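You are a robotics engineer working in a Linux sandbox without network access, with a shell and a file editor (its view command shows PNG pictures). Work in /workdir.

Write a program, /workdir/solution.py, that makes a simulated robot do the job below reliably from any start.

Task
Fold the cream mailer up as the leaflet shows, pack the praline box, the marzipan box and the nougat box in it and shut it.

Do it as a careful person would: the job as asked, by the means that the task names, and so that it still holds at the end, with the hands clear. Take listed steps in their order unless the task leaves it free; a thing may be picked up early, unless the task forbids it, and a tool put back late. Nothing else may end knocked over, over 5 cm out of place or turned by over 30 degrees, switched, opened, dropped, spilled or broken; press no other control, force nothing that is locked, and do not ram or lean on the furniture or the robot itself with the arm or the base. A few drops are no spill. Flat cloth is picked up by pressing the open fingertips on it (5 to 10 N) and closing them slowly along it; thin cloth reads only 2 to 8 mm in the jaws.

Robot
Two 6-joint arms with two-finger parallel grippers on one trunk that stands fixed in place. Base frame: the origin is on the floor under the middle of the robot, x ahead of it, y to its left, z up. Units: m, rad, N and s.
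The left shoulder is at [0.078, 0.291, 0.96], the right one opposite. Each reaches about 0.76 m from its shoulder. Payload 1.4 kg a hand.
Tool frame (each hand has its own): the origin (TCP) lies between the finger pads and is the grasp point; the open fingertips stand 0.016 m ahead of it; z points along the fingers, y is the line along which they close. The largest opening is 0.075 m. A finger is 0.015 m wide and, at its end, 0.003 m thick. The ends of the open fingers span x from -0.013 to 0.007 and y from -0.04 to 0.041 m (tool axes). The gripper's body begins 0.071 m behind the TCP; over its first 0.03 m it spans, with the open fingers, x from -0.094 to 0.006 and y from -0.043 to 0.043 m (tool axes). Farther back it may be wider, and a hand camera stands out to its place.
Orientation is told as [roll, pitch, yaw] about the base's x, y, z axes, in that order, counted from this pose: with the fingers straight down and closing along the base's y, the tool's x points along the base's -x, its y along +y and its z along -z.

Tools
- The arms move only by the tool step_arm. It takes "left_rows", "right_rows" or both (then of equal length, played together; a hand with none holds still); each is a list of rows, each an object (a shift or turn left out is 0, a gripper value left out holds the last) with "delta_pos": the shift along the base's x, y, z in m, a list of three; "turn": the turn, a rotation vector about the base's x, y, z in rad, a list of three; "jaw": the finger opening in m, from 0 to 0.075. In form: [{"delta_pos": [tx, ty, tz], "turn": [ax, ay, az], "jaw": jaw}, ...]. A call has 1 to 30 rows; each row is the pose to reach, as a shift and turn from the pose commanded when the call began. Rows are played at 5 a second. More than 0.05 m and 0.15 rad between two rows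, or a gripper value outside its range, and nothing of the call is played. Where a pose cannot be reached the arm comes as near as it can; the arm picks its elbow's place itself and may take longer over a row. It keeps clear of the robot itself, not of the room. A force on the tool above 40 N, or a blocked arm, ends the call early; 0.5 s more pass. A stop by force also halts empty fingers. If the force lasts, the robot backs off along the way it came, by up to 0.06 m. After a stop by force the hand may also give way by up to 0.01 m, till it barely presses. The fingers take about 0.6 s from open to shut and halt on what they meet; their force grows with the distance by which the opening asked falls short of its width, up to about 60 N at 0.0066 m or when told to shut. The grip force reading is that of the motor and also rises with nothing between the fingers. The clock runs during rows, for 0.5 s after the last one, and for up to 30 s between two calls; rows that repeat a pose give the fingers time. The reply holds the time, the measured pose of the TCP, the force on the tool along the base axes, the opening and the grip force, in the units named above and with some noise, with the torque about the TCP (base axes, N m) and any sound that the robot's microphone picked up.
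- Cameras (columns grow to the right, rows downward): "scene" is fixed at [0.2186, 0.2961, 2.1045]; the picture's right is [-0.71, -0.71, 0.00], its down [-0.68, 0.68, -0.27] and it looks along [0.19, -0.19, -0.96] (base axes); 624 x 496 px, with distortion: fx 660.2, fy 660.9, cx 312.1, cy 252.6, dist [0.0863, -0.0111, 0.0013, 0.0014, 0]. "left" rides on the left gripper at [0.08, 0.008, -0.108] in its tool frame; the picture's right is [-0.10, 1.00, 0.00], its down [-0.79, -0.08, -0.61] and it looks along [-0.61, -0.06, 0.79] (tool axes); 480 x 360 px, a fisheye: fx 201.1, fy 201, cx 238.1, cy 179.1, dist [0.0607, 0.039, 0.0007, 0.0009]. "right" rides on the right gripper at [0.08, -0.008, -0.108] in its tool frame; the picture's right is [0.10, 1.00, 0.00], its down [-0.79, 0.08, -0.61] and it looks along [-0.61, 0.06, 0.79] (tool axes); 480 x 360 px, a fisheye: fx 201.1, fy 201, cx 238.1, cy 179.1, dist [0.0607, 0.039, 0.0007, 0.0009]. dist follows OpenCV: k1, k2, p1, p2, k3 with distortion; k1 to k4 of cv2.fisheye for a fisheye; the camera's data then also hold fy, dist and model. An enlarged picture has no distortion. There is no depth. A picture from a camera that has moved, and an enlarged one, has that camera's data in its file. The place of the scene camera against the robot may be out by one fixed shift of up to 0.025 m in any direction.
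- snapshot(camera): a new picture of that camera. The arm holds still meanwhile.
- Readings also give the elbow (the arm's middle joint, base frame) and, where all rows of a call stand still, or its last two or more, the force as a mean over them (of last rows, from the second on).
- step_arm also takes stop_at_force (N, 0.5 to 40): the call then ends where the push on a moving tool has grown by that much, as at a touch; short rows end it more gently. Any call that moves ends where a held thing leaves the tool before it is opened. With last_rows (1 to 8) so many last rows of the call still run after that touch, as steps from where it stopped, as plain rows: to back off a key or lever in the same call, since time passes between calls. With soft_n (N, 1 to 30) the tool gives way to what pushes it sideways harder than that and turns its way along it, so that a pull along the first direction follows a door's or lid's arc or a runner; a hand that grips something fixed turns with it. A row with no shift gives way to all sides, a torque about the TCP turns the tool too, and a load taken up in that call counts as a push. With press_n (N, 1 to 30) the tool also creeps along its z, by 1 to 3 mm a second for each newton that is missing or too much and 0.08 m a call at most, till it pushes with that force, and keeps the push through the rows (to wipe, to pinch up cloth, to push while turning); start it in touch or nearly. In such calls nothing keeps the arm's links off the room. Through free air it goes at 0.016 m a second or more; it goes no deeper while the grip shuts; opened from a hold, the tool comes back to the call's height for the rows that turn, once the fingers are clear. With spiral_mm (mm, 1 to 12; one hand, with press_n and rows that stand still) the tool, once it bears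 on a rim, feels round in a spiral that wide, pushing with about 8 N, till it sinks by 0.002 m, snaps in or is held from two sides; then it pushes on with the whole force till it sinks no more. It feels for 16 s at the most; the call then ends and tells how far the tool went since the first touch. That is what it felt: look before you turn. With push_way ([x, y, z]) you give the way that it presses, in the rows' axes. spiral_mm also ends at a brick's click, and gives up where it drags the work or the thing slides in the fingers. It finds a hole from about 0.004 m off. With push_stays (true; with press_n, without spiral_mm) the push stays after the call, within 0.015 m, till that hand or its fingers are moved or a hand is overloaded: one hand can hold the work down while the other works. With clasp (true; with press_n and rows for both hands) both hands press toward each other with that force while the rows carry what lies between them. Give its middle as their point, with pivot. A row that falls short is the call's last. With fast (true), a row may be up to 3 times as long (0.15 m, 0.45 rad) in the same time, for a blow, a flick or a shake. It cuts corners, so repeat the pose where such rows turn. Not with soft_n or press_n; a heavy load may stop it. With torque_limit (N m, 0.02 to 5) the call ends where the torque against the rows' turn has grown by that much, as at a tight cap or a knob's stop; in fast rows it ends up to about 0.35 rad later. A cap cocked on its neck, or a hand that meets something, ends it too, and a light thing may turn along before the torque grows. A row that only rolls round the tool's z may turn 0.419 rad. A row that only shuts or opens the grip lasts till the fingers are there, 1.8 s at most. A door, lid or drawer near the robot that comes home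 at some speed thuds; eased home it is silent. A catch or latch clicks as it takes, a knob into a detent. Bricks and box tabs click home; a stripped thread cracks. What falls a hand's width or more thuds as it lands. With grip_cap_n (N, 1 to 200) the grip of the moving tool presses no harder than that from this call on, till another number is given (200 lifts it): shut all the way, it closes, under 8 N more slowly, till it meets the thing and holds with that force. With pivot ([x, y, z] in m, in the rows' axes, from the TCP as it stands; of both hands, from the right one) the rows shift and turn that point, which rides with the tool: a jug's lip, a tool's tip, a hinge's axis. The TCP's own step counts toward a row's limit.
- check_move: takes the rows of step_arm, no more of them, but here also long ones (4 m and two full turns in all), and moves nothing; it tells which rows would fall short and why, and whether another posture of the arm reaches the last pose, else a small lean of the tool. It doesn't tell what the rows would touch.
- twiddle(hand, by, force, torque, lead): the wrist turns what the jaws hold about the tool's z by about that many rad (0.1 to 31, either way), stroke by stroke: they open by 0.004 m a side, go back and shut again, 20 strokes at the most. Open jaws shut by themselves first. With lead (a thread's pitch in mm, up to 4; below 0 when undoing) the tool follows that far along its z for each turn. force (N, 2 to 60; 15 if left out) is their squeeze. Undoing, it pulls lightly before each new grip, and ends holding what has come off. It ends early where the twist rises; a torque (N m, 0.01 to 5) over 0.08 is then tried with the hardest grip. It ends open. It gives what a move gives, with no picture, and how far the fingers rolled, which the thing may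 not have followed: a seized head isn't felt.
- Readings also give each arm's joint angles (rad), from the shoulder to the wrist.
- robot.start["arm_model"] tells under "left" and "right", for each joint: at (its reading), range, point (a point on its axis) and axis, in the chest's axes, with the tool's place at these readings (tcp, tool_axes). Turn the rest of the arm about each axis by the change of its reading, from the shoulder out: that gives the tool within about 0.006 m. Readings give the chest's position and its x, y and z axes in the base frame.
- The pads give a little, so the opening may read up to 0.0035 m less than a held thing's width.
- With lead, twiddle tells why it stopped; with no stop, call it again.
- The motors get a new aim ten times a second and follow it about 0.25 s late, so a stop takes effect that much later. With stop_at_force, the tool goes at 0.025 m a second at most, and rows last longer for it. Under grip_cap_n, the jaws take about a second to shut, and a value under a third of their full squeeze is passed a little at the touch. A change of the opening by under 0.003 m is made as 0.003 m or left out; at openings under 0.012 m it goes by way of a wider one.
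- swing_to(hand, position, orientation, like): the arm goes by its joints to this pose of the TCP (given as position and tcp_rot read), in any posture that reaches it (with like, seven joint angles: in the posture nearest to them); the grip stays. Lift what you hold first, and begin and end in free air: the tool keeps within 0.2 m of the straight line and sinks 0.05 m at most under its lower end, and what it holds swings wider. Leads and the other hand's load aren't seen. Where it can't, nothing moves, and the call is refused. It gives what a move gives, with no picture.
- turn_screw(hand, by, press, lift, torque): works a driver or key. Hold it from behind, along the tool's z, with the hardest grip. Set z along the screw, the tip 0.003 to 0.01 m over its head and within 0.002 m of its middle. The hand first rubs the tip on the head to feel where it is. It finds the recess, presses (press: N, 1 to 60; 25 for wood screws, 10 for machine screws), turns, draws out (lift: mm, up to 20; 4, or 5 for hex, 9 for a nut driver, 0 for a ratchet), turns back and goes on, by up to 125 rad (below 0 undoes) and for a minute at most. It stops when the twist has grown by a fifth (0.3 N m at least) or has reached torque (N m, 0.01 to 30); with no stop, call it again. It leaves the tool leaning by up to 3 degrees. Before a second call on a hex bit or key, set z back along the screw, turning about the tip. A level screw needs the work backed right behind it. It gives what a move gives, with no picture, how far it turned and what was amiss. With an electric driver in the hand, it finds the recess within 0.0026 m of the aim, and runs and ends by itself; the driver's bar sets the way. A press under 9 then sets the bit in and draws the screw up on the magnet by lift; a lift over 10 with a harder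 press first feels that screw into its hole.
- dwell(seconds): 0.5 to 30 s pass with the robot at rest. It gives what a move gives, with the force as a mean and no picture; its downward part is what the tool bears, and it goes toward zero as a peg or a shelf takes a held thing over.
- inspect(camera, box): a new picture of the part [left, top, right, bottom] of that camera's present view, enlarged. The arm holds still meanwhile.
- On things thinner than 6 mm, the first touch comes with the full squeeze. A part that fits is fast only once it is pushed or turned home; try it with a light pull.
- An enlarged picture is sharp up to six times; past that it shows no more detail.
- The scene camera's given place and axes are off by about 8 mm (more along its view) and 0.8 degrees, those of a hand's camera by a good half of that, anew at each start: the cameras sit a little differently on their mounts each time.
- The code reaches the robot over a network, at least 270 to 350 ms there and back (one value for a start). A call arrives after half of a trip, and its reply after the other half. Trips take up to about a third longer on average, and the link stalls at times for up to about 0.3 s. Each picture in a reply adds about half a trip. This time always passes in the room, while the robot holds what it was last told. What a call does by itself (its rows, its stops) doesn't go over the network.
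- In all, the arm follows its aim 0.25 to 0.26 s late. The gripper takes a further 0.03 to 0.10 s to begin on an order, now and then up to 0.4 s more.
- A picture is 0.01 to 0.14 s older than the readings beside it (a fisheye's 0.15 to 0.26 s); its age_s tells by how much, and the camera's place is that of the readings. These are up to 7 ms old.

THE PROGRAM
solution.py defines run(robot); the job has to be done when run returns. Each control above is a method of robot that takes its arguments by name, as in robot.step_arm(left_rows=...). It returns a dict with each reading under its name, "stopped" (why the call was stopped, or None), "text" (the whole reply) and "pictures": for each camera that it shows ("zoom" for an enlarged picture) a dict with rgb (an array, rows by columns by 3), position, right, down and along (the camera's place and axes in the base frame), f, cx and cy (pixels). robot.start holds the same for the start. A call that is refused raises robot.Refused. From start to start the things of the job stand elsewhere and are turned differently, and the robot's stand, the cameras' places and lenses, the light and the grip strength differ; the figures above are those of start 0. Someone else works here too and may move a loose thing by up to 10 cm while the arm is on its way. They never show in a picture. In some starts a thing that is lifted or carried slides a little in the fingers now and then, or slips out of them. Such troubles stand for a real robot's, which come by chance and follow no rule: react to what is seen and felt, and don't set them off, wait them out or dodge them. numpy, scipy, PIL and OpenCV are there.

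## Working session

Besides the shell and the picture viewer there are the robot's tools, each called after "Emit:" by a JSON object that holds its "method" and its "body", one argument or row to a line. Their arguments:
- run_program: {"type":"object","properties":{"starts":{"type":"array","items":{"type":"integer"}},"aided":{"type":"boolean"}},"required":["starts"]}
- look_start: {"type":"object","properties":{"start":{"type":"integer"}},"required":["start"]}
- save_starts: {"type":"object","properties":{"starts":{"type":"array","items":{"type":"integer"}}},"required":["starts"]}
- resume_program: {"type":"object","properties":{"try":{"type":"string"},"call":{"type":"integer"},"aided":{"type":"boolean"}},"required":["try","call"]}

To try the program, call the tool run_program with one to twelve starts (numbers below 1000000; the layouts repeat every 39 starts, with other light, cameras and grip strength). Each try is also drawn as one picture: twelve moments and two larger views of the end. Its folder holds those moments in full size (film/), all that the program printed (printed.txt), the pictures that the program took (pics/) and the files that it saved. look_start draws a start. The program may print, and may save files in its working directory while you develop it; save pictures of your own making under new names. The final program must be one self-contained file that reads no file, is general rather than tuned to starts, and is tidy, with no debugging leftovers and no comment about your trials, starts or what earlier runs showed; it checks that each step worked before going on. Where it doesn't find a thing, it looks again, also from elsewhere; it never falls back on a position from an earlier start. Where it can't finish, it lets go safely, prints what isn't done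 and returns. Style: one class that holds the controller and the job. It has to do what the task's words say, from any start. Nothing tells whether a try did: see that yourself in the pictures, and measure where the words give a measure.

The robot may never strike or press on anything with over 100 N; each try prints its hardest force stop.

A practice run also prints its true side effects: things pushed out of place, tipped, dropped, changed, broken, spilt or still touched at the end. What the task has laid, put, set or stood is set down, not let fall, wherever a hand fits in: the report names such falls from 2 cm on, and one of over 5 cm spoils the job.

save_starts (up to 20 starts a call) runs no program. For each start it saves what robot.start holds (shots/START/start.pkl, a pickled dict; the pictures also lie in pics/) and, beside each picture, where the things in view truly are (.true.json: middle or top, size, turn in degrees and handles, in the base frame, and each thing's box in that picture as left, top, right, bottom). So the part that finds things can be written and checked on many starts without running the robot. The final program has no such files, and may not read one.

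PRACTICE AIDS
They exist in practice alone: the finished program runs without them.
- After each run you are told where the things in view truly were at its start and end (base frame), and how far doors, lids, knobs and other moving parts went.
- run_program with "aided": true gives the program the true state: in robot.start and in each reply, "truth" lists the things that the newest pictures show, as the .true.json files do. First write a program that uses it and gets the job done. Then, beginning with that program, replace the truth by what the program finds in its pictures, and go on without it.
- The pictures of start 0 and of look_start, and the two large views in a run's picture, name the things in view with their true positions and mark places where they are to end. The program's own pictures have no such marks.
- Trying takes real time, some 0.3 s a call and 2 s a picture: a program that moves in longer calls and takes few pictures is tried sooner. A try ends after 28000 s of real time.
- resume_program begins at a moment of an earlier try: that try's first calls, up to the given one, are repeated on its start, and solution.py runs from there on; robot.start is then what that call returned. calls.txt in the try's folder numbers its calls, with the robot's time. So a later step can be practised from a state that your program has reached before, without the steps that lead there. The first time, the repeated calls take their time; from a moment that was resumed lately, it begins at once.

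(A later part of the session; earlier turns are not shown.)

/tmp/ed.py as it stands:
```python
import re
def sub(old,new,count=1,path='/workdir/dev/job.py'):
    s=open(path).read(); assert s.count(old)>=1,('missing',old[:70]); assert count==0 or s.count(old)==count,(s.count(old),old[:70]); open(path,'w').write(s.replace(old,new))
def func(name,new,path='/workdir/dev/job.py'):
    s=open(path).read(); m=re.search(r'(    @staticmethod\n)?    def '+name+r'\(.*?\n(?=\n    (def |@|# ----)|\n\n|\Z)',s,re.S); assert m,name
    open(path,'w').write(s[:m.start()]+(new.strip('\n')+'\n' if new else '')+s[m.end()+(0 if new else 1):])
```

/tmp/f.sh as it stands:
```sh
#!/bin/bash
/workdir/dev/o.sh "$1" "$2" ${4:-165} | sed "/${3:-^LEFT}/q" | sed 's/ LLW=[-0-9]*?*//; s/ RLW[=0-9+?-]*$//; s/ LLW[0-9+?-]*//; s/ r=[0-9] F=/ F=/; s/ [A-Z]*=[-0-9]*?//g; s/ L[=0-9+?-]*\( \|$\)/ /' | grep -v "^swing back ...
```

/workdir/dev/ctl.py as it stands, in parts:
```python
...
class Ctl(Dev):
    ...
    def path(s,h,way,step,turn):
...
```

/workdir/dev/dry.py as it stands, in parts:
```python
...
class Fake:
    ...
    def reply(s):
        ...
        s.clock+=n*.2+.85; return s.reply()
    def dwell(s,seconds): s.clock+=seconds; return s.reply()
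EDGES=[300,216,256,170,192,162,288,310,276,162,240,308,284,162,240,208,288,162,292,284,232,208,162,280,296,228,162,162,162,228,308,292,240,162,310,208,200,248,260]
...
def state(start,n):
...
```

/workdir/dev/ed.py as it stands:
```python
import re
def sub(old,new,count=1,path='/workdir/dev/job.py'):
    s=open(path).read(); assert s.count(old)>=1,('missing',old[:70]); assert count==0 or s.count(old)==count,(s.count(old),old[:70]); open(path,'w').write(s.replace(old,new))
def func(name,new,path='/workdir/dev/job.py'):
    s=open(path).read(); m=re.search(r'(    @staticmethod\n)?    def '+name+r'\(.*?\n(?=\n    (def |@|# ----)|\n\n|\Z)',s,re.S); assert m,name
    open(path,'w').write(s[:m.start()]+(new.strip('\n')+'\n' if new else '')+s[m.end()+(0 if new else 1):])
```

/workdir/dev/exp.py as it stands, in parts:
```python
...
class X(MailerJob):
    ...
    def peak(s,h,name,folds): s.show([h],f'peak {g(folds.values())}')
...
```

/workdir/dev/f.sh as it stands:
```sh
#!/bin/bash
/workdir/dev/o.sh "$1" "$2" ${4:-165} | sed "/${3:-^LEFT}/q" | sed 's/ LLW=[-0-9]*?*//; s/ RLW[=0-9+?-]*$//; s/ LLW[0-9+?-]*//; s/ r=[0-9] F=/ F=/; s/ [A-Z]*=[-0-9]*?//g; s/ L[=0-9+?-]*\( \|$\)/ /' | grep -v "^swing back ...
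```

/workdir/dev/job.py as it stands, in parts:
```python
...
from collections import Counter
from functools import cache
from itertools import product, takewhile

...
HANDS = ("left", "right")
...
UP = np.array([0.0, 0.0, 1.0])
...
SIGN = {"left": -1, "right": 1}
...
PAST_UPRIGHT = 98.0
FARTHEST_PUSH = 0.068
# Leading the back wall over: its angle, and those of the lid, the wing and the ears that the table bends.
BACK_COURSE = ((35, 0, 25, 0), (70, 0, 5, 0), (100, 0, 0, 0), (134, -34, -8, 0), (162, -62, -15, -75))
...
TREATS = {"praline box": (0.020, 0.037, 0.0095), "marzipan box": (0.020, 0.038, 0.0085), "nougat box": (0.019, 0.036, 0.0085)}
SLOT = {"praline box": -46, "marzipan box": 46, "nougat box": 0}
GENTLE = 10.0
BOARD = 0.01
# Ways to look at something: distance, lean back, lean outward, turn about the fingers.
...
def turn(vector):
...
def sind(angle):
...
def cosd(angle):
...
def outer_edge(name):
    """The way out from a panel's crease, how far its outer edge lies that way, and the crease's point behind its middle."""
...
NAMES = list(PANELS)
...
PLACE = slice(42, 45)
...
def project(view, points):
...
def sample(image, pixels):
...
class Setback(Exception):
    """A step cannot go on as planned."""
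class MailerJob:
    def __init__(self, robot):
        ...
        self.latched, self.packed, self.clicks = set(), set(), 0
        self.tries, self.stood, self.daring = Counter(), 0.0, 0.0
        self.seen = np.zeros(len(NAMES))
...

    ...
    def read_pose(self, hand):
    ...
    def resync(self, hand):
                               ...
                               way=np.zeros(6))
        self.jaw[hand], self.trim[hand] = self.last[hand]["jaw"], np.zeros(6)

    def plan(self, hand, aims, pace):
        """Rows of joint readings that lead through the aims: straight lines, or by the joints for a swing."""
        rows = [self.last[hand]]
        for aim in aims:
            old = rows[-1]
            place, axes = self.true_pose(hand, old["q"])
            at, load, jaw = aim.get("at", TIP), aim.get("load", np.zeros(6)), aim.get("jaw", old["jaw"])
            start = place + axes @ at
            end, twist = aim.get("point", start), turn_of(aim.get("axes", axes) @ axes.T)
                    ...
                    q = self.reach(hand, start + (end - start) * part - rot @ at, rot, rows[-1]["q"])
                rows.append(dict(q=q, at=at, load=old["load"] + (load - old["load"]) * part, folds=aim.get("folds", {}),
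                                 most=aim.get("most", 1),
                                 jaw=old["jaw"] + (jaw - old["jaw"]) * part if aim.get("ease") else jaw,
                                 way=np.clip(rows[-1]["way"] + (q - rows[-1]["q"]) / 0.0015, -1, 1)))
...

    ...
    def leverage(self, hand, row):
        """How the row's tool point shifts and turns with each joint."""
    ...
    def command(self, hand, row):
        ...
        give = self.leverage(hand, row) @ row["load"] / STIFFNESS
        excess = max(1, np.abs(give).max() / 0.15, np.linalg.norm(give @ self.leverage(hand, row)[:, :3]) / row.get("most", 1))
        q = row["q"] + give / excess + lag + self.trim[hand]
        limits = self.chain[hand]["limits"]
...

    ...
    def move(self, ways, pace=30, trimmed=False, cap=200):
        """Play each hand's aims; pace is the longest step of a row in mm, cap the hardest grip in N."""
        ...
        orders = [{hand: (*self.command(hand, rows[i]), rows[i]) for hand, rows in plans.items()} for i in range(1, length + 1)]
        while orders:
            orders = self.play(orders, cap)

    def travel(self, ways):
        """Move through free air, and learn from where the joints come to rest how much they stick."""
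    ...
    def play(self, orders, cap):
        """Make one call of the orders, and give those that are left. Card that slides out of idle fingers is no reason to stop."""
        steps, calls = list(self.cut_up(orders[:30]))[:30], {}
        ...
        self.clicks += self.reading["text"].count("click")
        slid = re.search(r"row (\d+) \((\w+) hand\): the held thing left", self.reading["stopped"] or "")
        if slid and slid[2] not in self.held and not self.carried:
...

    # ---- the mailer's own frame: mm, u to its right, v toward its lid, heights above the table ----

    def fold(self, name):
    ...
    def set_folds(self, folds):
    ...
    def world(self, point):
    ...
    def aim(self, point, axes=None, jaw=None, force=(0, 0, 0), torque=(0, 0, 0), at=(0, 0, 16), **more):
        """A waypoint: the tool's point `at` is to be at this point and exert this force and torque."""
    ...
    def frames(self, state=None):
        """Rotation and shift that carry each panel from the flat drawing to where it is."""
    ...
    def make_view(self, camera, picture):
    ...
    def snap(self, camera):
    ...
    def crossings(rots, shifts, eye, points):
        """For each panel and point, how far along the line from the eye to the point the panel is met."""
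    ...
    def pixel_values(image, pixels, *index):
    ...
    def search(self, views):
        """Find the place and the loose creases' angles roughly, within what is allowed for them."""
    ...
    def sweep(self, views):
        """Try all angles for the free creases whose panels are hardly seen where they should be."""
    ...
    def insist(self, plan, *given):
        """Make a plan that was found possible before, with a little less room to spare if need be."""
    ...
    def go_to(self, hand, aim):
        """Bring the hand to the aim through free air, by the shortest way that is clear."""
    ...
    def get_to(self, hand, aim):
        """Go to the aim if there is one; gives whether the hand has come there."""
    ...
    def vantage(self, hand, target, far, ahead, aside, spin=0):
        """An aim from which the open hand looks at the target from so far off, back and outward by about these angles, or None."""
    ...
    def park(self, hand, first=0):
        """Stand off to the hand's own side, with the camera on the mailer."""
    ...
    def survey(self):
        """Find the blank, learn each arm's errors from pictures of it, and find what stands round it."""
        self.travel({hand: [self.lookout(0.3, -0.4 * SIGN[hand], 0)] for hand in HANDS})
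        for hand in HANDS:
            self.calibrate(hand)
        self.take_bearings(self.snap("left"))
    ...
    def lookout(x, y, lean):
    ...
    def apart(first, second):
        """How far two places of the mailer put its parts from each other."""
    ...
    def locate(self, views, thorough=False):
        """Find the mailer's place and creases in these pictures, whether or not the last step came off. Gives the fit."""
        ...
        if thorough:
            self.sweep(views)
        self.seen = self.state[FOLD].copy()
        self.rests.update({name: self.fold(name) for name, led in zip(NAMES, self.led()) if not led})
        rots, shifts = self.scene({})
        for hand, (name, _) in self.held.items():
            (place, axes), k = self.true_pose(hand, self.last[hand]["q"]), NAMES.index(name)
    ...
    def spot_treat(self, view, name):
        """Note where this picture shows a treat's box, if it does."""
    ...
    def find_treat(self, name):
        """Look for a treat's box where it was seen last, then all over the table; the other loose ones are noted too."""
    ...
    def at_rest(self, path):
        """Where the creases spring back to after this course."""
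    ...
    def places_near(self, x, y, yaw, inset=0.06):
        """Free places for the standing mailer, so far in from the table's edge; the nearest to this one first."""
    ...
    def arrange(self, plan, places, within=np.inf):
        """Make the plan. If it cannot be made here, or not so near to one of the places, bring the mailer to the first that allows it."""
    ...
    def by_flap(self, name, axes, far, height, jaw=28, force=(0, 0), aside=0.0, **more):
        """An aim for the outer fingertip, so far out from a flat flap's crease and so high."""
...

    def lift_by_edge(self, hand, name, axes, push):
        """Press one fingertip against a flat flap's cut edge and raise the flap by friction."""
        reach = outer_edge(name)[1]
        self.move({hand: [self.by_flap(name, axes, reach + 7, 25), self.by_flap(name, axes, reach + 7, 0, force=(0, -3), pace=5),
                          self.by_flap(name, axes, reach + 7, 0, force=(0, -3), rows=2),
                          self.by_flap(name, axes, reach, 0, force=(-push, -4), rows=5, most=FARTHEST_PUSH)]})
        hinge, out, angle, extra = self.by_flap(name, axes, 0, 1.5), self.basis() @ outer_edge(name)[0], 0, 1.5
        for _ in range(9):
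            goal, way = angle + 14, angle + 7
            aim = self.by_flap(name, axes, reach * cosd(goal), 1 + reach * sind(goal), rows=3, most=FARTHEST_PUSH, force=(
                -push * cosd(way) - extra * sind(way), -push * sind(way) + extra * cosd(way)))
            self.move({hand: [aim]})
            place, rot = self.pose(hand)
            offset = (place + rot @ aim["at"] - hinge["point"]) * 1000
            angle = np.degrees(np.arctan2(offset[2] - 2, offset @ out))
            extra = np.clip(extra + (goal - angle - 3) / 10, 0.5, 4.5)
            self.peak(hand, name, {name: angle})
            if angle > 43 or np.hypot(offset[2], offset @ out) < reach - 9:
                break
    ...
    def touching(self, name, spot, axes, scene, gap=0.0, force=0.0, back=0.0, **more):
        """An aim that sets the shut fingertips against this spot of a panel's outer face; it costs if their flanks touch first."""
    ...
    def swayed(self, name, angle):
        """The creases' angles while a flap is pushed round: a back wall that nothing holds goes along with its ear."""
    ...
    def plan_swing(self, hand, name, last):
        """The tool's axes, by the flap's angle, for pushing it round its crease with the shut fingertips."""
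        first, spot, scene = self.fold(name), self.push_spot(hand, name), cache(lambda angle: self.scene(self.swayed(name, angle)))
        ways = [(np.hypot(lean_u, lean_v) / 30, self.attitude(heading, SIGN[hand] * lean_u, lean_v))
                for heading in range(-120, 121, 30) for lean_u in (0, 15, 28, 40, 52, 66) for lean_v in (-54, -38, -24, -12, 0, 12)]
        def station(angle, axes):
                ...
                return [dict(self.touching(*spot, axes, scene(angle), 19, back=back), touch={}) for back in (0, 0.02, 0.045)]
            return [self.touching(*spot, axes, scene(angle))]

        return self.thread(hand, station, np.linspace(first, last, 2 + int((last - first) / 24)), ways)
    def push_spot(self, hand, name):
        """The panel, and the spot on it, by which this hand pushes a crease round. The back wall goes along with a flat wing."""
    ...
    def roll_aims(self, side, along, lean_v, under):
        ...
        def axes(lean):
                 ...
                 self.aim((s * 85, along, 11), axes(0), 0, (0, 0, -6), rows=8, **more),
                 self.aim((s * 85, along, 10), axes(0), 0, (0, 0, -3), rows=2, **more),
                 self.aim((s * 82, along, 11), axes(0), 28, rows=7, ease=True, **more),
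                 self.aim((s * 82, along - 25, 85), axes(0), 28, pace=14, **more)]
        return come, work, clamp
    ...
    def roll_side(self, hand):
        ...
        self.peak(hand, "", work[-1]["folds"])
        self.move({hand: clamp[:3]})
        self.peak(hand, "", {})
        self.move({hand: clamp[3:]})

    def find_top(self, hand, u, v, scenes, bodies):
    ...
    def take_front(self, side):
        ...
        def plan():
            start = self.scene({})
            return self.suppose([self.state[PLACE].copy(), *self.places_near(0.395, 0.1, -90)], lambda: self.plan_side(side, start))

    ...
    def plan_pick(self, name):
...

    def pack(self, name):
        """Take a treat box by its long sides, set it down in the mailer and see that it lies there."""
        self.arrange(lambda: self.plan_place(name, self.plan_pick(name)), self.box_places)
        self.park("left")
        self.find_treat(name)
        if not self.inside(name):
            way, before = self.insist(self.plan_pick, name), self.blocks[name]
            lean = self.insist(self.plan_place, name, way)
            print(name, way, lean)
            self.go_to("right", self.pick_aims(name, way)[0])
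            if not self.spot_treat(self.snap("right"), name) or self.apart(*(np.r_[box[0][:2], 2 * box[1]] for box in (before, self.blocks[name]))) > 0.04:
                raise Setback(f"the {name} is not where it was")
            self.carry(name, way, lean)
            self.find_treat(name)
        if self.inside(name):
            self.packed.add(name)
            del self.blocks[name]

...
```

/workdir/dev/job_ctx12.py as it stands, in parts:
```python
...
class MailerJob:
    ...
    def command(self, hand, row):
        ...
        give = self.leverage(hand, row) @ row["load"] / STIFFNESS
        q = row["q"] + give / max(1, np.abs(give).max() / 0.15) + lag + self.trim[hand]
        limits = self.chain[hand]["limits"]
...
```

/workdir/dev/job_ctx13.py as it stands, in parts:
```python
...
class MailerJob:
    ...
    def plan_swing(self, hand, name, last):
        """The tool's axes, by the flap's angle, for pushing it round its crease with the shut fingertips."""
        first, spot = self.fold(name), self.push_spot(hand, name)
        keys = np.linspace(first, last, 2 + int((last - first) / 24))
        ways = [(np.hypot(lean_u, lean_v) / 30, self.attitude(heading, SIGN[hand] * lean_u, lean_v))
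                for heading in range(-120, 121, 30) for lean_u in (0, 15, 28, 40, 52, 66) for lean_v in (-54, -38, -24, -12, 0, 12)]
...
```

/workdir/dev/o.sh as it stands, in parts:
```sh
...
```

```bash
cd /workdir; sed -n '/def edge_maps/,/def edge_system/p;/def loosen/,/def find_table_edge/p;/def treat_evidence/,/def search_blank/p' dev/job.py
```

```text
    def edge_maps(view, spread):
        """By the direction out of the card and by pixel, how much speaks for an edge within so many pixels."""
        shade, maps = np.log(cv2.GaussianBlur(view["smooth"][..., 2], (0, 0), 0.6) + 15), []
        across, down = (cv2.Sobel(shade, cv2.CV_32F, dx, 1 - dx) / 4 for dx in (1, 0))
        for angle in range(0, 360, 20):
            drop, slant = -across * cosd(angle) - down * sind(angle), np.abs(across * sind(angle) - down * cosd(angle))
            edge = np.float32(np.clip((np.maximum(drop, -0.5 * drop) - 0.8 * slant - 0.03) / 0.22, 0, 1) * view["free"])
            edge = cv2.GaussianBlur(cv2.dilate(edge, cv2.getStructuringElement(cv2.MORPH_ELLIPSE, (2 * spread + 1,) * 2)), (0, 0), spread / 2)
            maps.append((edge - 0.6 * cv2.blur(edge, (41, 41)) - 0.1) * view["free"])
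        return np.array(maps)

    def support(self, views, state, moves=np.zeros((1, 2))):
        """How much the pictures speak for each panel in this state, with the mailer shifted by each of these moves."""
        total = 0
        for view in views:
            pick, points, _, normal = self.edges_in_sight(view, state, 2)
            ways = np.round(np.arctan2(normal[:, 1], normal[:, 0]) * 9 / np.pi).astype(int) % 18
            pixels = project(view, points + np.c_[moves, 0 * moves[:, 0]][:, None])
            total += self.pixel_values(view["maps"], pixels, ways) @ np.eye(len(NAMES))[EDGE_PANEL[pick]]
        return total

    def search(self, views):
        """Find the place and the loose creases' angles roughly, within what is allowed for them."""
        spread, mean, state = np.sqrt(np.diag(self.cov)), self.state, self.state.copy()

        def around(k, step):
            return mean[k] + step * np.arange(-int(3 * spread[k] / step), int(3 * spread[k] / step) + 1)

        for size, step, angle in ((3, 0.005, 0.06), (2, 0.003, 0.035)):
            for view in views:
                view["maps"] = self.edge_maps(view, size)
            spots, best = np.array(list(product(around(PLACE.start, step), around(PLACE.start + 1, step)))), -np.inf
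            yaws = around(PLACE.stop - 1, angle)
            if size == 2:
                spots, yaws = spots[np.abs(spots - state[PLACE][:2]).max(1) < 0.012], yaws[np.abs(yaws - state[PLACE][2]) < 0.12]
            trial = state.copy()
            for trial[PLACE.stop - 1] in yaws:
                doubt = (((np.c_[spots, np.full(len(spots), trial[PLACE][2])] - mean[PLACE]) / spread[PLACE]) ** 2).sum(1)
                scores = self.support(views, trial, spots - trial[PLACE][:2]).sum(1) - doubt
                if scores.max() > best:
                    best, state[PLACE] = scores.max(), (*spots[scores.argmax()], trial[PLACE][2])
            for k in FOLD.start + np.flatnonzero(spread[FOLD] > 0.03):
                angles, scores = np.clip(around(k, angle), RESTING[0], max(RESTING[1], mean[k])), []
                for state[k] in angles:
                    scores.append(self.support(views, state).sum() - 0.7 * ((state[k] - mean[k]) / spread[k]) ** 2)
                state[k] = angles[np.argmax(scores)]
        return state

    def sweep(self, views):
        """Try all angles for the free creases whose panels are hardly seen where they should be."""
        angles, free = np.arange(*RESTING, 0.085), self.free()
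        near = ["front", "lid", "tuck"] + [view["hand"] + part for view in views for part in EARS + (" outer", " wing")]
        for k in [NAMES.index(name) for name in near if free[NAMES.index(name)]]:
            now, state, scores = self.support(views, self.state)[0], self.state.copy(), []
            if now[k] < 5 and now[CARRIES[k]].sum() < 12 or NAMES[k] in ("front", "lid"):
                for state[FOLD.start + k] in angles:
                    scores.append(self.support(views, state).sum())
                if max(scores) > now.sum() + 12: print('   sweep',NAMES[k],round(now[k],1),round(now[CARRIES[k]].sum(),1),round(now.sum()),round(self.fold(NAMES[k])),'->',round(np.degrees(angles[np.argmax(scores)])),round(max(scores)-now.sum(),1))
                if max(scores) > now.sum() + 12:
                    self.state[FOLD.start + k] = angles[np.argmax(scores)]
                    self.loosen(0, 0, 5 * CARRIES[k] * free)
                    self.track(views)

    def edge_system(self, view, state, match):
    def loosen(self, shift, yaw, folds=np.zeros(len(NAMES))):
        """Allow for what may have moved since the last picture, in mm and degrees."""
        self.cov += np.diag(np.r_[np.zeros(PLACE.start), shift / 1000, shift / 1000, np.radians(np.r_[yaw, folds])] ** 2)

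    def track(self, views, reaches=(4, 3, 2, 2), start=None):
        """Refine the whole estimate on these pictures; gives the share of the expected edges that fit."""
        mean, cov = self.state.copy(), self.cov.copy()
        for view in views:
            block = np.arange(len(mean))[ARM[view["hand"]]]
            mean[block[15:]] = cov[block[15:]] = cov[:, block[15:]] = 0
            cov[block, block] += (ARM_SPREAD * np.where(np.arange(21) < 15, 0.02, 1)) ** 2
        state, prior = (mean if start is None else start).copy(), np.linalg.inv(cov)
        for reach in reaches:
            for view in views:
                view["place"], view["axes"] = self.camera_pose(view, state)
                view["twists"] = self.camera_twists(view, state)
            matches, scale = [self.match_edges(view, state, reach) for view in views], max(reach / 4, 0.6)
            for _ in range(3):
                info, pull, misses = prior.copy(), prior @ (state - mean), []
                for view, match in zip(views, matches):
                    view["place"], view["axes"] = self.camera_pose(view, state)
                    miss, jac = self.edge_system(view, state, match)
                    weight = 1 / (1 + (miss / scale) ** 2) ** 2 / (2.5 * scale) ** 2
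                    info += jac.T * weight @ jac
                    pull += jac.T @ (weight * miss)
                    misses.append(miss)
                state -= np.linalg.solve(info, pull)
        self.state, self.cov = state, np.linalg.inv(info)
        return (np.abs(np.concatenate(misses)) < 1).sum() / max(60, sum(match[3] for match in matches))

    def top_view(self, view, height, pitch):
        """The picture as a map of the level plane at this height, where the map is seen, and its points."""
        xs, ys = np.arange(0.06, 0.86, pitch), np.arange(-0.56, 0.72, pitch)
        points = np.stack(np.broadcast_arrays(xs[None], ys[:, None], height), -1)
        pixels, rays = project(view, points), unit(points - view["place"])
        rows, cols = view["rgb"].shape[:2]
        seen = (rays @ view["axes"][:, 2] > 0.35) & (rays[..., 2] < -0.3) & (self.pixel_values(view["free"], pixels) > 0)
        seen &= (pixels > 1).all(-1) & (pixels < (cols - 2, rows - 2)).all(-1)
        return sample(view["smooth"], pixels), seen, points

    def tints(self, view):
        """By pixel, against the table's wood and on a log scale: how light it is in red, and its green and blue against its red."""
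        def split(colour):
            shade = np.log(colour + 12)
            return shade - shade[..., :1] * (0, 1, 1)

        colour, seen, points = self.top_view(view, TABLE, 0.008)
        wood = split(colour[seen & (points[..., 0] > self.table_edge) & (points[..., 1] > -0.4)])
        if len(wood) > 200:
            warm = np.percentile(wood[:, 2], 15)
            self.wood[view["hand"]] = np.median(wood[wood[:, 2] < warm + 0.3], 0)
        return np.float32(split(view["smooth"]) - self.wood[view["hand"]])

    def off_blank(self, points):
        """Which of these points on the table lie well clear of the flat blank."""
        return look_up(GAPS.min(0), self.local(points) / 1000) > 30

    def find_table_edge(self, views):
    def treat_evidence(self, view, name):
        """By pixel, how much its colour is that of this treat's box."""
        def above(value, limit, width):
            return np.clip((value - limit) / width + 0.5, 0, 1)

        light, green, blue = np.moveaxis(self.tints(view), -1, 0)
        weight = np.float32(view["free"]) * (blue < 0.3) + 1e-3
        light = light - cv2.blur(light * weight, (91, 91)) / cv2.blur(weight, (91, 91))
        if name == "nougat box":
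            return above(green, 0.2, 0.2) * above(green - 0.7 * blue, -0.04, 0.16)
        if name == "marzipan box":
            return above(-green, 0.08, 0.12) * above(-blue, 0.25, 0.3) * above(light, -0.15, 0.2)
        return above(-light, 0.28, 0.3) * above(-blue, -0.3, 0.2) * above(-green, -0.02, 0.1)

    def search_treat(self, view, name, height):
        """Best match of a treat box's top at this height with the patches of its colour: score, place and turn."""
        pitch, half = 0.004, TREATS[name]
        _, seen, points = self.top_view(view, height, pitch)
        evidence = np.float32(sample(self.treat_evidence(view, name), project(view, points)))
        evidence = np.where(seen, evidence, np.float32(0.3))
        offsets, best = np.stack(np.meshgrid(*[np.arange(-16, 17) * pitch] * 2), -1), (0.0, points[0, 0], 0.0)
        for yaw in np.radians(np.arange(0, 180, 10)):
            spots = offsets @ turn(UP * yaw)[:2, :2]
            beyond = np.abs(spots) - half[:2]
            shapes = [(beyond < 0).all(-1)] + [(beyond[..., k] > 0.009) & (beyond[..., k] < 0.022) & (beyond[..., 1 - k] < 0) & (s * spots[..., k] > 0)
                                               for k in (0, 1) for s in (1, -1)]
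            inside, *sides = (cv2.filter2D(evidence, -1, np.float32(shape / shape.sum())) for shape in shapes)
            score = (inside - np.max(sides, 0)) * (points[..., 0] > self.table_edge) * (points[..., 1] > -0.5)
            row, col = np.unravel_index(score.argmax(), score.shape)
            if score[row, col] > best[0]:
                best = (float(score[row, col]), points[row, col], yaw)
        return best

    def fit_treat(self, views, name, centre, yaw):
        """Refine a treat box's place and turn by its outline; gives them, and how clear the outline is."""
        corners = np.array(list(product((-1, 1), repeat=3))) * TREATS[name]
        maps = [cv2.morphologyEx(np.float32(self.treat_evidence(view, name)), cv2.MORPH_CLOSE, np.ones((3, 3))) for view in views]
        for step, band in ((0.004, 4), (0.002, 2.5), (0.001, 1.5), (0.0005, 1.5)):
            moves, total, count = np.array(list(product(range(-3, 4), repeat=3))) * (step, step, 20 * step), 0, 0
            for view, evidence in zip(views, maps):
                solid = corners @ turn(UP * yaw).T
                hull = solid[cv2.convexHull(np.float32(project(view, centre + solid)), returnPoints=False)[:, 0]]
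                points = np.concatenate([np.linspace(a, b, 2 + int(np.linalg.norm(b - a) / 0.004))[1:-1] for a, b in zip(hull, np.roll(hull, -1, 0))])
                seen = project(view, centre + points)
                along = np.concatenate([np.diff(seen, axis=0), seen[:1] - seen[-1:]])
                normal = unit(along[:, ::-1] * (1, -1))
                normal *= np.sign(((seen - seen.mean(0)) * normal).sum(1))[:, None]
                shown = self.pixel_values(view["free"], seen) > 0
                spun = (points[:, 0] + 1j * points[:, 1]) * np.exp(1j * moves[:, 2:]) + moves[:, :2] @ [[1], [1j]]
                pixels = project(view, centre + np.stack(np.broadcast_arrays(spun.real, spun.imag, points[:, 2]), -1))
                inside, outside = (sum(sample(evidence, pixels + s * part * band * normal) for part in (0.5, 1.2)) / 2 for s in (-1, 1))
                total, count = total + (inside - outside) @ shown, count + max(shown.sum(), 0.4 * len(shown))
            best = np.argmax(total)
            centre, yaw = centre + np.r_[moves[best, :2], 0], yaw + moves[best, 2]
        return total[best] / count, centre, yaw

    def search_blank(self, view, near=None):
```

```bash
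cd /workdir; dev/f.sh 063_start5 "packing the praline" | head -24; cat dev/replay.py | cut -c1-240; cat dev/at.py
```

```text
--- 063_start5
== #337 1100s packing the praline box
pra 0.47/0.40 mar 0.96/0.70 nou 0.83/0.72 praline box (180, 27, 0, 0) 15
pra 0.40/0.44 #346 peak 1122s r=416,-62,17 e=0,-2,-2 F=-0.1,-0.1,0.8 w=40 | 415,103,-90 BW=90 LBE=90 LOW=90 LWT=87 FW=89 LIW=93 RFE=9
#350 r fit69 416,104,-88 e1,4,0 
#357 peak 1146s r=-39,-1,13 e=7,-5,-4 F=-0.2,-0.3,0.4 w=39 | 416,104,-88 BW=90 LBE=90 LOW=90 LWT=87 FW=89 LIW=93 RFE=90 RIW=99 ROW=
pra 0.19/0.33 mar 0.09/0.00 nou 0.09/0.00 pra 0.37/0.27 mar 0.35/0.84 nou 0.13/0.67 pra 0.36/0.14 mar 0.95/0.83 nou 0.81/0.71 pra 0.21/0.09 mar 0.09/0.00 nou 0.09/0.
== #376 1195s packing the praline box
pra 0.37/0.26 mar 0.72/0.81 nou 0.39/0.15 pra 0.30/0.14 mar 0.35/0.85 nou 0.13/0.67 pra 0.26/0.16 mar 0.96/0.83 nou 0.78/0.50 pra 0.20/0.16 mar 0.09/0.00 nou 0.08/0.
pra 0.30/0.32 Setback in packing the praline box: the praline box is not where it was.
#397 rl fit77 416,104,-88 e3,5,1 
== #397 1238s packing the praline box
pra 0.39/0.22 mar 0.64/0.80 nou 0.36/0.27 pra 0.33/0.18 mar 0.35/0.83 nou 0.13/0.64 pra 0.33/0.14 mar 0.96/0.82 nou 0.79/0.50 pra 0.20/0.11 mar 0.08/0.00 nou 0.09/0.
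#416 rl fit76 416,104,-88 e5,4,0 
LEFT packing the praline box 1282.7
import sys,json; sys.path.insert(0,'/workdir/dev')
from exp import *
from PIL import Image
def load(run):
    """log entries; snapshots get 'pic' (dict) and 'file'"""
    d=glob.glob(f'/workdir/runs/{run}*')[0]; L=readlog(d+'/log.pkl'); files=[f for f in sorted(glob.glob(d+'/pics/*.png')) if not f.split('/')[-1].startswith('000')]
    shots=[e for e in L if e['name'] in('snapshot','inspect')]; files=files[len(files)-len(shots):]
    for e,f in zip(shots,files):
        e['file']=f; e['cam']=f[:-4].split('_')[-1]
    return d,L
def picture(e):
    p=json.load(open(e['file'][:-4]+'.json')); p['rgb']=np.array(Image.open(e['file']).convert('RGB')); return p
def job_at(d,e,cls=MailerJob):
    J=cls.__new__(cls); J.__dict__.update(e['all'] if 'all' in e else pickle.load(open(sorted(glob.glob(d+'/*.pkl')+glob.glob('/workdir/runs/*_'+d.split('_')[-1]+'/*.pkl'),key=lambda f:'log.pkl' in f)[0],'rb')))
    J.state=e['state'].copy(); J.lens=e['lens']; J.last=e['last']; J.reading=e['reading']; J.T=e['T']; J.blocks=J.blocks if isinstance(J.blocks,dict) else {}
    if e['cov'] is not None: J.cov=e['cov'].astype(float)
    return J
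def overlay(J,v,scale=2,box=None,title='',state=None,extra=()):
    im=cv2.resize(v['rgb'],None,fx=scale,fy=scale,interpolation=cv2.INTER_CUBIC); rots,shifts=J.frames(state)
    pts=J.edges_in_sight(v,J.state if state is None else state)[1]
    if 'free' in v: im=np.uint8(im*(.6+.4*cv2.resize(v['free'],im.shape[1::-1]))[...,None])
    def dot(P,c):
        for x,y in (project(v,P)+.5)*scale-.5:
            if 0<=x<im.shape[1] and 0<=y<im.shape[0]: cv2.circle(im,(int(x*16),int(y*16)),14,c,-1,cv2.LINE_AA,4)
    dot(pts,(255,0,0))
    if v.get('hand'):
        h=v['hand']; R=v['axes']@J.lens[h][1].T; p=v['place']-R@J.lens[h][0]; w=v['jaw']*500
        F=np.array([(6.5,s*(w+np.interp(z,(-40,-11,16),(18.6,6.6,1.9))),z) for s in(1,-1) for z in range(16,-41,-4)])/1000; dot(p+F@R.T,(0,255,0))
    for P,c in extra: dot(P,c)
    if box: im=im[box[1]*scale:box[3]*scale,box[0]*scale:box[2]*scale]
    im=np.ascontiguousarray(im); cv2.putText(im,title,(4,14),0,.5,(255,255,0),1,cv2.LINE_AA); return im
def sheet(ims,cols,w=None):
    if w: ims=[cv2.resize(i,(w,int(i.shape[0]*w/i.shape[1])),interpolation=cv2.INTER_AREA) for i in ims]
    H=max(i.shape[0] for i in ims); W=max(i.shape[1] for i in ims); o=np.zeros((H*-(-len(ims)//cols),W*cols,3),np.uint8)
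    for k,i in enumerate(ims): o[k//cols*H:k//cols*H+i.shape[0],k%cols*W:k%cols*W+i.shape[1]]=i
    Image.fromarray(o).save('/tmp/m.png')
import sys; sys.path.insert(0,'/workdir/dev')
from exp import *
def at(run,call):
    e=[e for e in readlog(glob.glob(f'/workdir/runs/{run}*')[0]+'/log.pkl') if e['call']==call][0]
    J=X.__new__(X); J.fill(None); J.__dict__.update(e['all'])
    if e['name']=='step_arm': J.reading=e['reply']
    return J
```

```bash
cd /workdir; cat > /tmp/a.py <<'E'
import sys; sys.path.insert(0,'/workdir/dev')
from replay import *
ims=[]
for run,lo,hi in (('063_start5',338,366),('063_start23',367,395)):
    d,L=load(run)
    S=[e for e in L if 'file' in e and lo<=e['call']<=hi and e['cam']=='right']
    print([e['call'] for e in S])
    for e in S[1:5]:
        im=picture(e)['rgb'].copy(); cv2.putText(im,str(e['call']),(4,14),0,.5,(255,255,0),1); ims.append(im)
sheet(ims,4,400)
E
python3 /tmp/a.py
```

```text
[340, 342, 350, 360, 362, 364, 366]
[369, 371, 381, 391, 393, 395]
```

View /tmp/m.png

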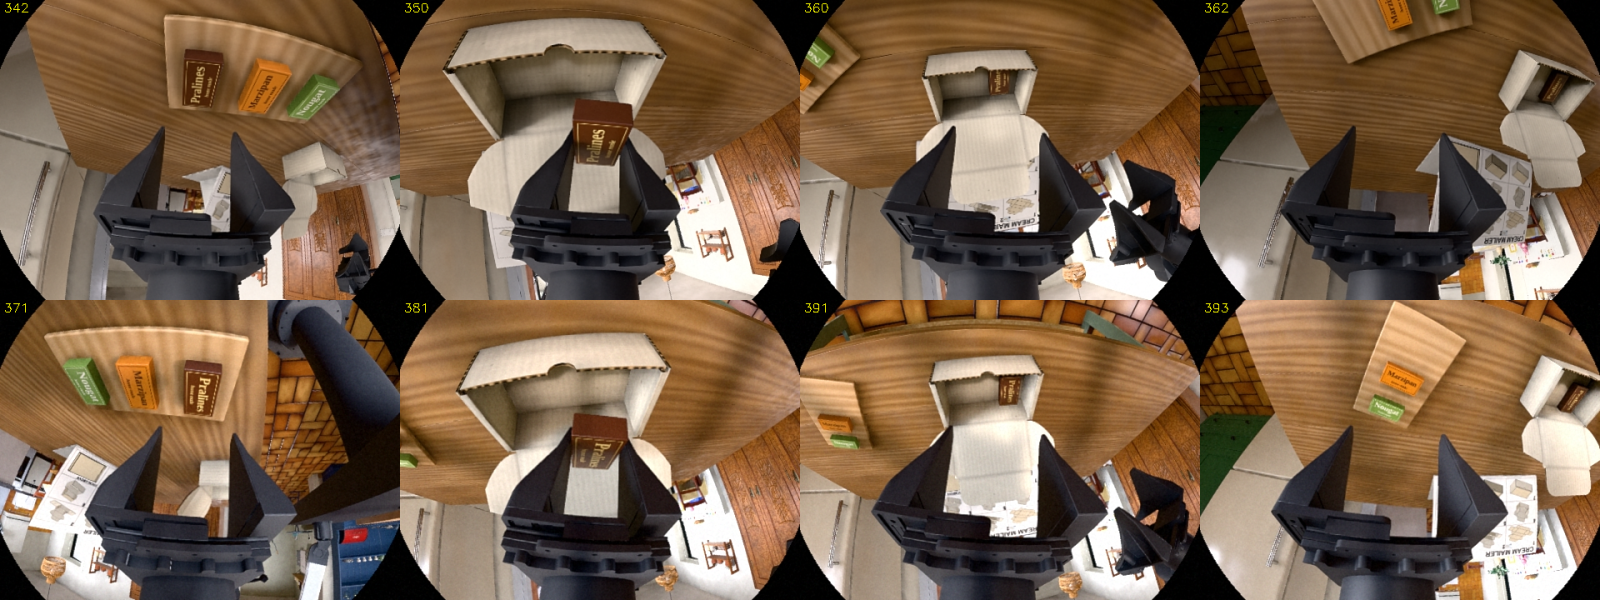

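```bash
cd /workdir; sed -n '/def frames/,/def camera_pose/p;/def crossings/,/def pixel_values/p' dev/job.py; cat > /tmp/a.py <<'E'
import sys; sys.path.insert(0,'/workdir/dev')
from replay import *
np.set_printoptions(precision=2)
for run,calls in (('063_start5',(342,360,362)),('063_start23',(371,391,393))):
    d,L=load(run)
    for e in L:
        if e['call'] in calls:
            J=job_at(d,e); v=J.make_view('right',picture(e))
            def col(P):
                c=np.log(sample(v['smooth'],project(v,np.array(P))[None])[0]+12); return c-c[:,:1]*(0,1,1)
            rots,shifts=J.frames(); k=NAMES.index('lid')
            card=np.median(col([rots[k]@(u/1000,w/1000,0)+shifts[k] for u in range(-60,61,20) for w in (125,135,145)]),0)
            o=[f'card {card}']
            fl=col([J.world(np.array([u,w,3.])) for u in (20,40,60) for w in (0,20,40)]); o.append(f'floor {np.median(fl,0)-card}')
            for n in TREATS:
                t=J.T[n]; c=np.array(t['centre']); R=turn(UP*np.radians(t['yaw']))
                if n in J.blocks and n!='praline box': c=J.blocks[n][0]; R=turn(UP*J.blocks[n][1])
                x=col([c+R@(a,b,0.008) for a in np.linspace(-.012,.012,7) for b in np.linspace(-.025,.025,9)])-card
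                o.append(f'{n[:3]} {np.median(x,0)}')
            print(run,e['call'],*o)
E
python3 /tmp/a.py
```

```text
    def frames(self, state=None):
        """Rotation and shift that carry each panel from the flat drawing to where it is."""
        state = self.state if state is None else state
        (x, y, yaw), (rots, shifts) = state[PLACE], linked(AXES, HINGES, state[FOLD] * (np.arange(len(NAMES)) > 0), PARENTS)
        basis = turn(UP * yaw)
        return basis @ rots, shifts @ basis.T + (x, y, TABLE + HALF_CARD)

    def make_view(self, camera, picture):
        view = dict(picture, hand=camera if camera in HANDS else None, place=np.array(picture["position"]),
                    axes=turn(turn_of(np.c_[picture["right"], picture["down"], picture["along"]])))
        view["smooth"] = cv2.GaussianBlur(picture["rgb"].astype(np.float32), (0, 0), 0.7)
        if view["hand"]:
            axes = view["axes"] @ self.mount[camera][1].T
            view["q"] = self.inverse(camera, view["place"] - axes @ self.mount[camera][0], axes, self.last[camera]["q"])[0]
            view["jaw"] = self.reading[camera + "_width"]
            view["place"], view["axes"] = self.camera_pose(view, self.state)
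        view["free"] = self.unhidden(view)
        return view

    def unhidden(self, view):
        """The pixels that neither the lens's rim nor an arm takes up."""
        free = np.zeros(view["rgb"].shape[:2], np.uint8)
        cv2.circle(free, (int(view["cx"]), int(view["cy"])), int(1.2 * view["f"]), 1, -1)
        for hand in HANDS:
            points = self.body(hand, view["q"] if hand == view["hand"] else self.read_joints(hand), self.reading[hand + "_width"])
            glove, ahead = points[:len(HAND)], unit(points - view["place"]) @ view["axes"][:, 2] > 0
            parts = [HAND_SIDE[:, 1] > 0, HAND_SIDE[:, 1] < 0, (HAND_SIDE[:, 1] == 0) & (HAND[:, 0] < 0.01)]
            parts = [glove[part & ahead[:len(HAND)]] for part in parts]
            if hand != view["hand"]:
                parts += [glove[(HAND[:, 0] > 0.01) & ahead[:len(HAND)]], points[len(HAND):][ahead[len(HAND):]]]
            for part in parts:
                if len(part) > 2:
                    cv2.fillConvexPoly(free, cv2.convexHull(np.int32(project(view, part))), 0)
        return cv2.erode(free, np.ones((7, 7)), borderValue=0)

    def snap(self, camera):
        return self.make_view(camera, self.robot.snapshot(camera=camera)["pictures"][camera])

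    def camera_pose(self, view, state):
    def crossings(rots, shifts, eye, points):
        """For each panel and point, how far along the line from the eye to the point the panel is met."""
        origin = np.einsum("kji,kj->ki", rots, eye - shifts)[:, None]
        rays = np.einsum("kji,nj->kni", rots, points - eye)
        far = -origin[..., 2] / np.where(np.abs(rays[..., 2]) < 1e-9, 1e-9, rays[..., 2])
        inside = covered(MASKS, origin[..., :2] + far[..., None] * rays[..., :2], np.arange(len(rots))[:, None])
        return np.where(inside & (far > 0), far, np.inf)

    def edges_in_sight(self, view, state, every=1):
        """Which edges the picture should show, their places, and their pixels and outward directions in it."""
        rots, shifts = self.frames(state)
        pick = np.arange(0, len(EDGE_PANEL), every)
        points, along, out, real = self.edge_points(rots, shifts, view["place"], pick)
        met = self.crossings(rots, shifts, view["place"], points)
        cut = np.flatnonzero(~EDGE_CREASE[pick])
        met[EDGE_PANEL[pick[cut]], cut] = np.inf
        seen = project(view, points)
        tangent = project(view, points + 0.001 * along) - seen
        normal = unit(tangent[:, ::-1] * (1, -1))
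        side = ((project(view, points + 0.001 * out) - seen) * normal).sum(1)
        good = real & (met.min(0) > 0.998) & ((np.abs(side) > 0.06) | EDGE_CREASE[pick])
        normal[side < 0] *= -1
        return pick[good], points[good], seen[good], normal[good]

    @staticmethod
    def pixel_values(image, pixels, *index):
063_start5 342 card [ 5.22 -0.07 -0.17] floor [-0.02 -0.   -0.02] pra [-0.64 -0.43 -1.1 ] mar [ 0.02 -0.45 -1.59] nou [-0.32  0.18 -0.2 ]
063_start5 360 card [ 5.48 -0.07 -0.16] floor [-0.81 -0.07 -0.23] pra [-0.85 -0.3  -0.77] mar [-0.4  -0.47 -1.87] nou [-2.9   0.09  0.14]
063_start5 362 card [ 5.28 -0.07 -0.16] floor [ 0.06 -0.01 -0.01] pra [-0.93 -0.32 -0.87] mar [-0.06 -0.47 -1.79] nou [-0.45  0.18 -0.28]
063_start23 371 card [ 5.47 -0.08 -0.19] floor [-0.11  0.04  0.08] pra [-0.49 -0.35 -0.91] mar [-0.2  -0.43 -1.56] nou [-0.55  0.19 -0.13]
063_start23 391 card [ 5.58 -0.03 -0.09] floor [-0.63 -0.13 -0.32] pra [-0.73 -0.39 -0.97] mar [-0.32 -0.46 -1.43] nou [-0.37  0.08 -0.3 ]
063_start23 393 card [ 5.58 -0.01 -0.08] floor [-0.01 -0.03 -0.02] pra [-0.67 -0.36 -0.74] mar [-0.11 -0.53 -1.85] nou [-0.44  0.1  -0.32]
```

```bash
cd /workdir; cp dev/job.py dev/job_ctx15.py; cat > /tmp/e.py <<'E'
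import sys; sys.path.insert(0,'/workdir/dev')
from ed import *
sub('''        self.jaw[hand], self.trim[hand] = self.last[hand]["jaw"], np.zeros(6)
''','''        self.jaw[hand], self.trim[hand] = self.last[hand]["jaw"], np.zeros(6)

    def anchor(self, hand):
        """Command the pose that is read, so that it is known what the next rows count from."""
        reading, pose = self.reading, self.read_pose(hand)
        with suppress(self.robot.Refused):
            self.reading = self.robot.swing_to(hand=hand, position=reading[hand + "_position"], orientation=reading[hand + "_tcp_rot"],
                                               like=reading[hand + "_joint angles"])
        self.sent[hand], self.jaw[hand] = pose, -1.0
''')
sub('from functools import cache\n','from contextlib import suppress\nfrom functools import cache\n')
sub('''        while orders:
            orders = self.play(orders, cap)
''','''        self.stumbles = 0
        while orders:
            orders = self.play(orders, cap)
''')
sub('self.tries, self.stood, self.daring = Counter(), 0.0, 0.0','self.tries, self.stumbles, self.stood, self.daring = Counter(), 0, 0.0, 0.0')
s=open('/workdir/dev/job.py').read()
a=s.index('        slid = re.search('); b=s.index('    # ---- the mailer\'s own frame')
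s=s[:a]+'''        stop = self.reading["stopped"]
        halted = [hand for hand in HANDS if stop or f"{hand} hand out of reach" in self.reading["text"]]
        if not halted:
            return orders[steps[-1][0]:]
        idle, row = {hand: (*self.sent[hand], self.last[hand]) for hand in HANDS}, self.harmless(stop or "")
        for hand in halted:
            self.anchor(hand)
        self.stumbles += 1
        if row and self.stumbles < 4:
            print('   stumble', stop[:70])
            return [idle | order for order in orders[min(max(1, steps[min(row, len(steps)) - 1][0]), len(orders) - 1):]]
        for hand in halted:
            sent = self.sent[hand]
            self.resync(hand)
            self.sent[hand] = sent
        raise Setback(stop or f"the {halted[0]} hand fell short")

    def harmless(self, stop):
        """The row at which a call stopped, if only card slid out of idle fingers or a hand met what it was to press on."""
        row, hand, why = (re.findall(r"row (\\d+) \\((\\w+) hand\\): the (held|arm)", stop) or [(0, "left", "")])[0]
        if why == "held":
            return int(row) * (hand not in self.held and not self.carried)
        return int(row) * (self.last[hand]["load"][2] < -5)

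'''+s[b:]
open('/workdir/dev/job.py','w').write(s)
sub('''        """Make one call of the orders, and give those that are left. Card that slides out of idle fingers is no reason to stop."""''','''        """Make one call of the orders, and give those that are left."""''')
sub('''        self.travel({hand: [self.lookout(0.3, -0.4 * SIGN[hand], 0)] for hand in HANDS})
        for hand in HANDS:
            self.calibrate''','''        for hand in HANDS:
            self.anchor(hand)
        self.travel({hand: [self.lookout(0.3, -0.4 * SIGN[hand], 0)] for hand in HANDS})
        for hand in HANDS:
            self.calibrate''')
func('lift_by_edge','''
    def lift_by_edge(self, hand, name, axes, push):
        """Press one fingertip against a flat flap's cut edge and raise the flap by friction, in one stroke."""
        def at(angle, force=(0, 0), gap=0.0, rows=1):
            far = reach + gap
            return self.by_flap(name, axes, far * cosd(angle), far * sind(angle), force=force, rows=rows)

        reach = outer_edge(name)[1]
        self.move({hand: [self.by_flap(name, axes, reach + 7, 25), dict(at(0, (0, -3), 7), pace=5), at(0, (0, -3), 7, 2)]})
        aims = [at(0, (-push, -4), rows=rows) for rows in (5, 2)]
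        for angle in np.linspace(4, LIFTED, 14):
            way, across = angle - 5, 1.5 + angle / 40
            aims.append(at(angle, (-push * cosd(way) - across * sind(way), across * cosd(way) - push * sind(way))))
        self.move({hand: aims + [aims[-1], at(LIFTED - 6, gap=3, rows=4)]})
        self.peak(hand, name, {})
        self.set_folds(self.at_rest([{name: LIFTED - 6}]))
        self.move({hand: [self.by_flap(name, axes, reach + 8, 35)]}, 10)
''')
sub('FARTHEST_PUSH = 0.068\n','LIFTED = 56.0\n')
sub('''folds=aim.get("folds", {}),
                                 most=aim.get("most", 1),
''','''folds=aim.get("folds", {}),
''')
sub('''        excess = max(1, np.abs(give).max() / 0.15, np.linalg.norm(give @ self.leverage(hand, row)[:, :3]) / row.get("most", 1))
        q = row["q"] + give / excess + lag''','''        q = row["q"] + give / max(1, np.abs(give).max() / 0.15) + lag''')
# tie top and inner
sub('''            self.sweep(views)
        self.seen''','''            self.sweep(views)
        for top, inner in [(side + " top", side + " inner") for side in HANDS if side + " top" not in self.latched]:
            curl = self.fold(top) + self.fold(inner)
            self.set_folds({top: 0.4 * curl, inner: 0.6 * curl})
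        self.seen''')
# sway
sub('''            return [self.touching(*spot, axes, scene(angle))]
''','''            aim = self.touching(*spot, axes, scene(angle))
            return [aim] + [dict(aim, scene=scene(angle, back)) for back in (SWAY,) if "back" in self.swayed(name, angle) and name != "back" and angle < 75]
''')
sub('''        first, spot, scene = self.fold(name), self.push_spot(hand, name), cache(lambda angle: self.scene(self.swayed(name, angle)))
''','''        first, spot = self.fold(name), self.push_spot(hand, name)
        scene = cache(lambda angle, back=None: self.scene(self.swayed(name, angle) | ({"back": back} if back else {})))
''')
sub('LIFTED = 56.0\n','LIFTED = 56.0\nSWAY = 99.0\n')
sub('[self.state[PLACE].copy(), *self.places_near(0.395, 0.1, -90)]','[*self.places_near(0.395, 0.11, -90), self.state[PLACE].copy()]')
# packing check
func('pack','''
    def pack(self, name):
        """Take a treat box by its long sides, set it down in the mailer and see that it lies there."""
        self.arrange(lambda: self.plan_place(name, self.plan_pick(name)), self.box_places)
        self.park("left")
        if self.tries[f"packing the {name}"] > 1 and self.look_inside(name):
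            return
        self.find_treat(name)
        way, before = self.insist(self.plan_pick, name), self.blocks[name]
        lean = self.insist(self.plan_place, name, way)
        print(name, way, lean)
        self.go_to("right", self.pick_aims(name, way)[0])
        if not self.spot_treat(self.snap("right"), name) or self.apart(*(np.r_[box[0][:2], 2 * box[1]] for box in (before, self.blocks[name]))) > 0.04:
            raise Setback(f"the {name} is not where it was")
        self.carry(name, way, lean)
        self.look_inside(name)
''')
func('inside','''
    def look_inside(self, name):
        """Look into the mailer for this treat's colour, and note it as packed if it is there."""
        spots = np.array(list(product(range(-76, 77, 2), range(-50, 51, 2), [18])))
        for ahead in (0, 12):
            if not self.get_to("right", self.vantage("right", self.world(np.array([0, 45, 0])), 0.19, ahead, 0)):
                continue
            self.locate([view := self.snap("right")])
            (rots, shifts), k = self.frames(), NAMES.index("lid")
            card = self.tints_at(view, np.array(list(product(np.linspace(-0.06, 0.06, 9), np.linspace(0.13, 0.2, 8), [0]))) @ rots[k].T + shifts[k])
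            tints = self.tints_at(view, np.array([self.world(spot) for spot in spots])) - (np.median(card, 0) if len(card) else 0)
            nearest = np.linalg.norm((tints[:, None] - list(TINTS.values())) * (3, 1), axis=2).argmin(1)
            print('   inside', len(card), len(tints) * 4, {key[:3]: 4 * int(np.sum(nearest == i)) for i, key in enumerate(TINTS)})
            if 4 * np.sum(nearest == list(TINTS).index(name)) > 600:
                self.packed.add(name)
                self.blocks.pop(name, None)
                return True
        return False

    def tints_at(self, view, points):
        """Green and blue against red, on a log scale, at those of the points that the picture shows."""
        pixels = project(view, points)
        shown = (self.pixel_values(view["free"], pixels) > 0) & (self.crossings(*self.frames(), view["place"], points).min(0) > 0.99)
        shade = np.log(sample(view["smooth"], pixels[None])[0] + 12)[shown]
        return shade[:, 1:] - shade[:, :1]
''')
sub('GENTLE = 10.0\n','''# Green and blue against red, on a log scale and against the card's.
TINTS = {"praline box": (-0.35, -0.87), "marzipan box": (-0.47, -1.65), "nougat box": (0.13, -0.3), "card": (0, 0), "shade": (-0.1, -0.3)}
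GENTLE = 10.0
''')
# clamp, then drag down
sub('''                 self.aim((s * 85, along, 10), axes(0), 0, (0, 0, -3), rows=2, **more),
                 self.aim((s * 82, along, 11), axes(0), 28, rows=7, ease=True, **more),
''','''                 self.aim((s * 85, along, 6), axes(0), 0, (0, 0, -20), rows=8, **more),
                 self.aim((s * 82, along, 7), axes(0), 28, rows=7, ease=True, **more),
''')
sub('''        self.move({hand: clamp[:3]})
        self.peak(hand, "", {})
        self.move({hand: clamp[3:]})
''','''        self.move({hand: clamp[:2]})
        self.peak(hand, "", {})
        self.move({hand: clamp[2:3] * 2}, cap=DRAG_GRIP)
        self.peak(hand, "", {})
        self.move({hand: clamp[3:]}, cap=DRAG_GRIP)
''')
sub('LIFTED = 56.0\n','LIFTED = 56.0\nDRAG_GRIP = 10.0\n')
E
python3 /tmp/e.py; python3 - <<'E'
import sys; sys.path.insert(0,'/workdir/dev')
from ed import sub
sub("    def dwell(s,seconds)","    def swing_to(s,**kw): return s.reply()\n    def dwell(s,seconds)",path='/workdir/dev/dry.py')
E
cat dev/dryall.py | cut -c1-220; sed -n '/def press_side/,/def latch/p' dev/job.py >/dev/null
```

```text
import sys; sys.path.insert(0,'/workdir/dev')
from dry import *
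import cProfile, pstats
"""dryall.py START [step-number] [check] [prof]"""
start=int(sys.argv[1]); F=install(start,'check' in sys.argv); os.makedirs('/tmp/dry',exist_ok=True); os.chdir('/tmp/dry')
job.MOST_TRIES=1
if 'v' in sys.argv: verbose()
J=X(F); t0=time.process_time(); n=0
def note(s,d):
    global n; n+=1
    pickle.dump({k:v for k,v in s.__dict__.items() if k!='robot'},open(f'/tmp/dry/s{start}_{n}.pkl','wb'))
    print(f"== {n} {d} sim {F.clock:.0f} cpu {time.process_time()-t0:.0f} at {g(s.state[PLACE]*[1000,1000,57.3])}",flush=True)
X.note=note
if len(sys.argv)>2 and sys.argv[2].isdigit(): J.__dict__.update(pickle.load(open(f'/tmp/dry/s{start}_{sys.argv[2]}.pkl','rb'))); n=int(sys.argv[2])-1
else: J.survey()
pr=cProfile.Profile()
if 'prof' in sys.argv: pr.enable()
print('LEFT:',J.work(),f'sim {F.clock:.0f} cpu {time.process_time()-t0:.0f}')
if 'prof' in sys.argv: pr.disable(); pstats.Stats(pr).strip_dirs().sort_stats('cumtime').print_stats(32)
```

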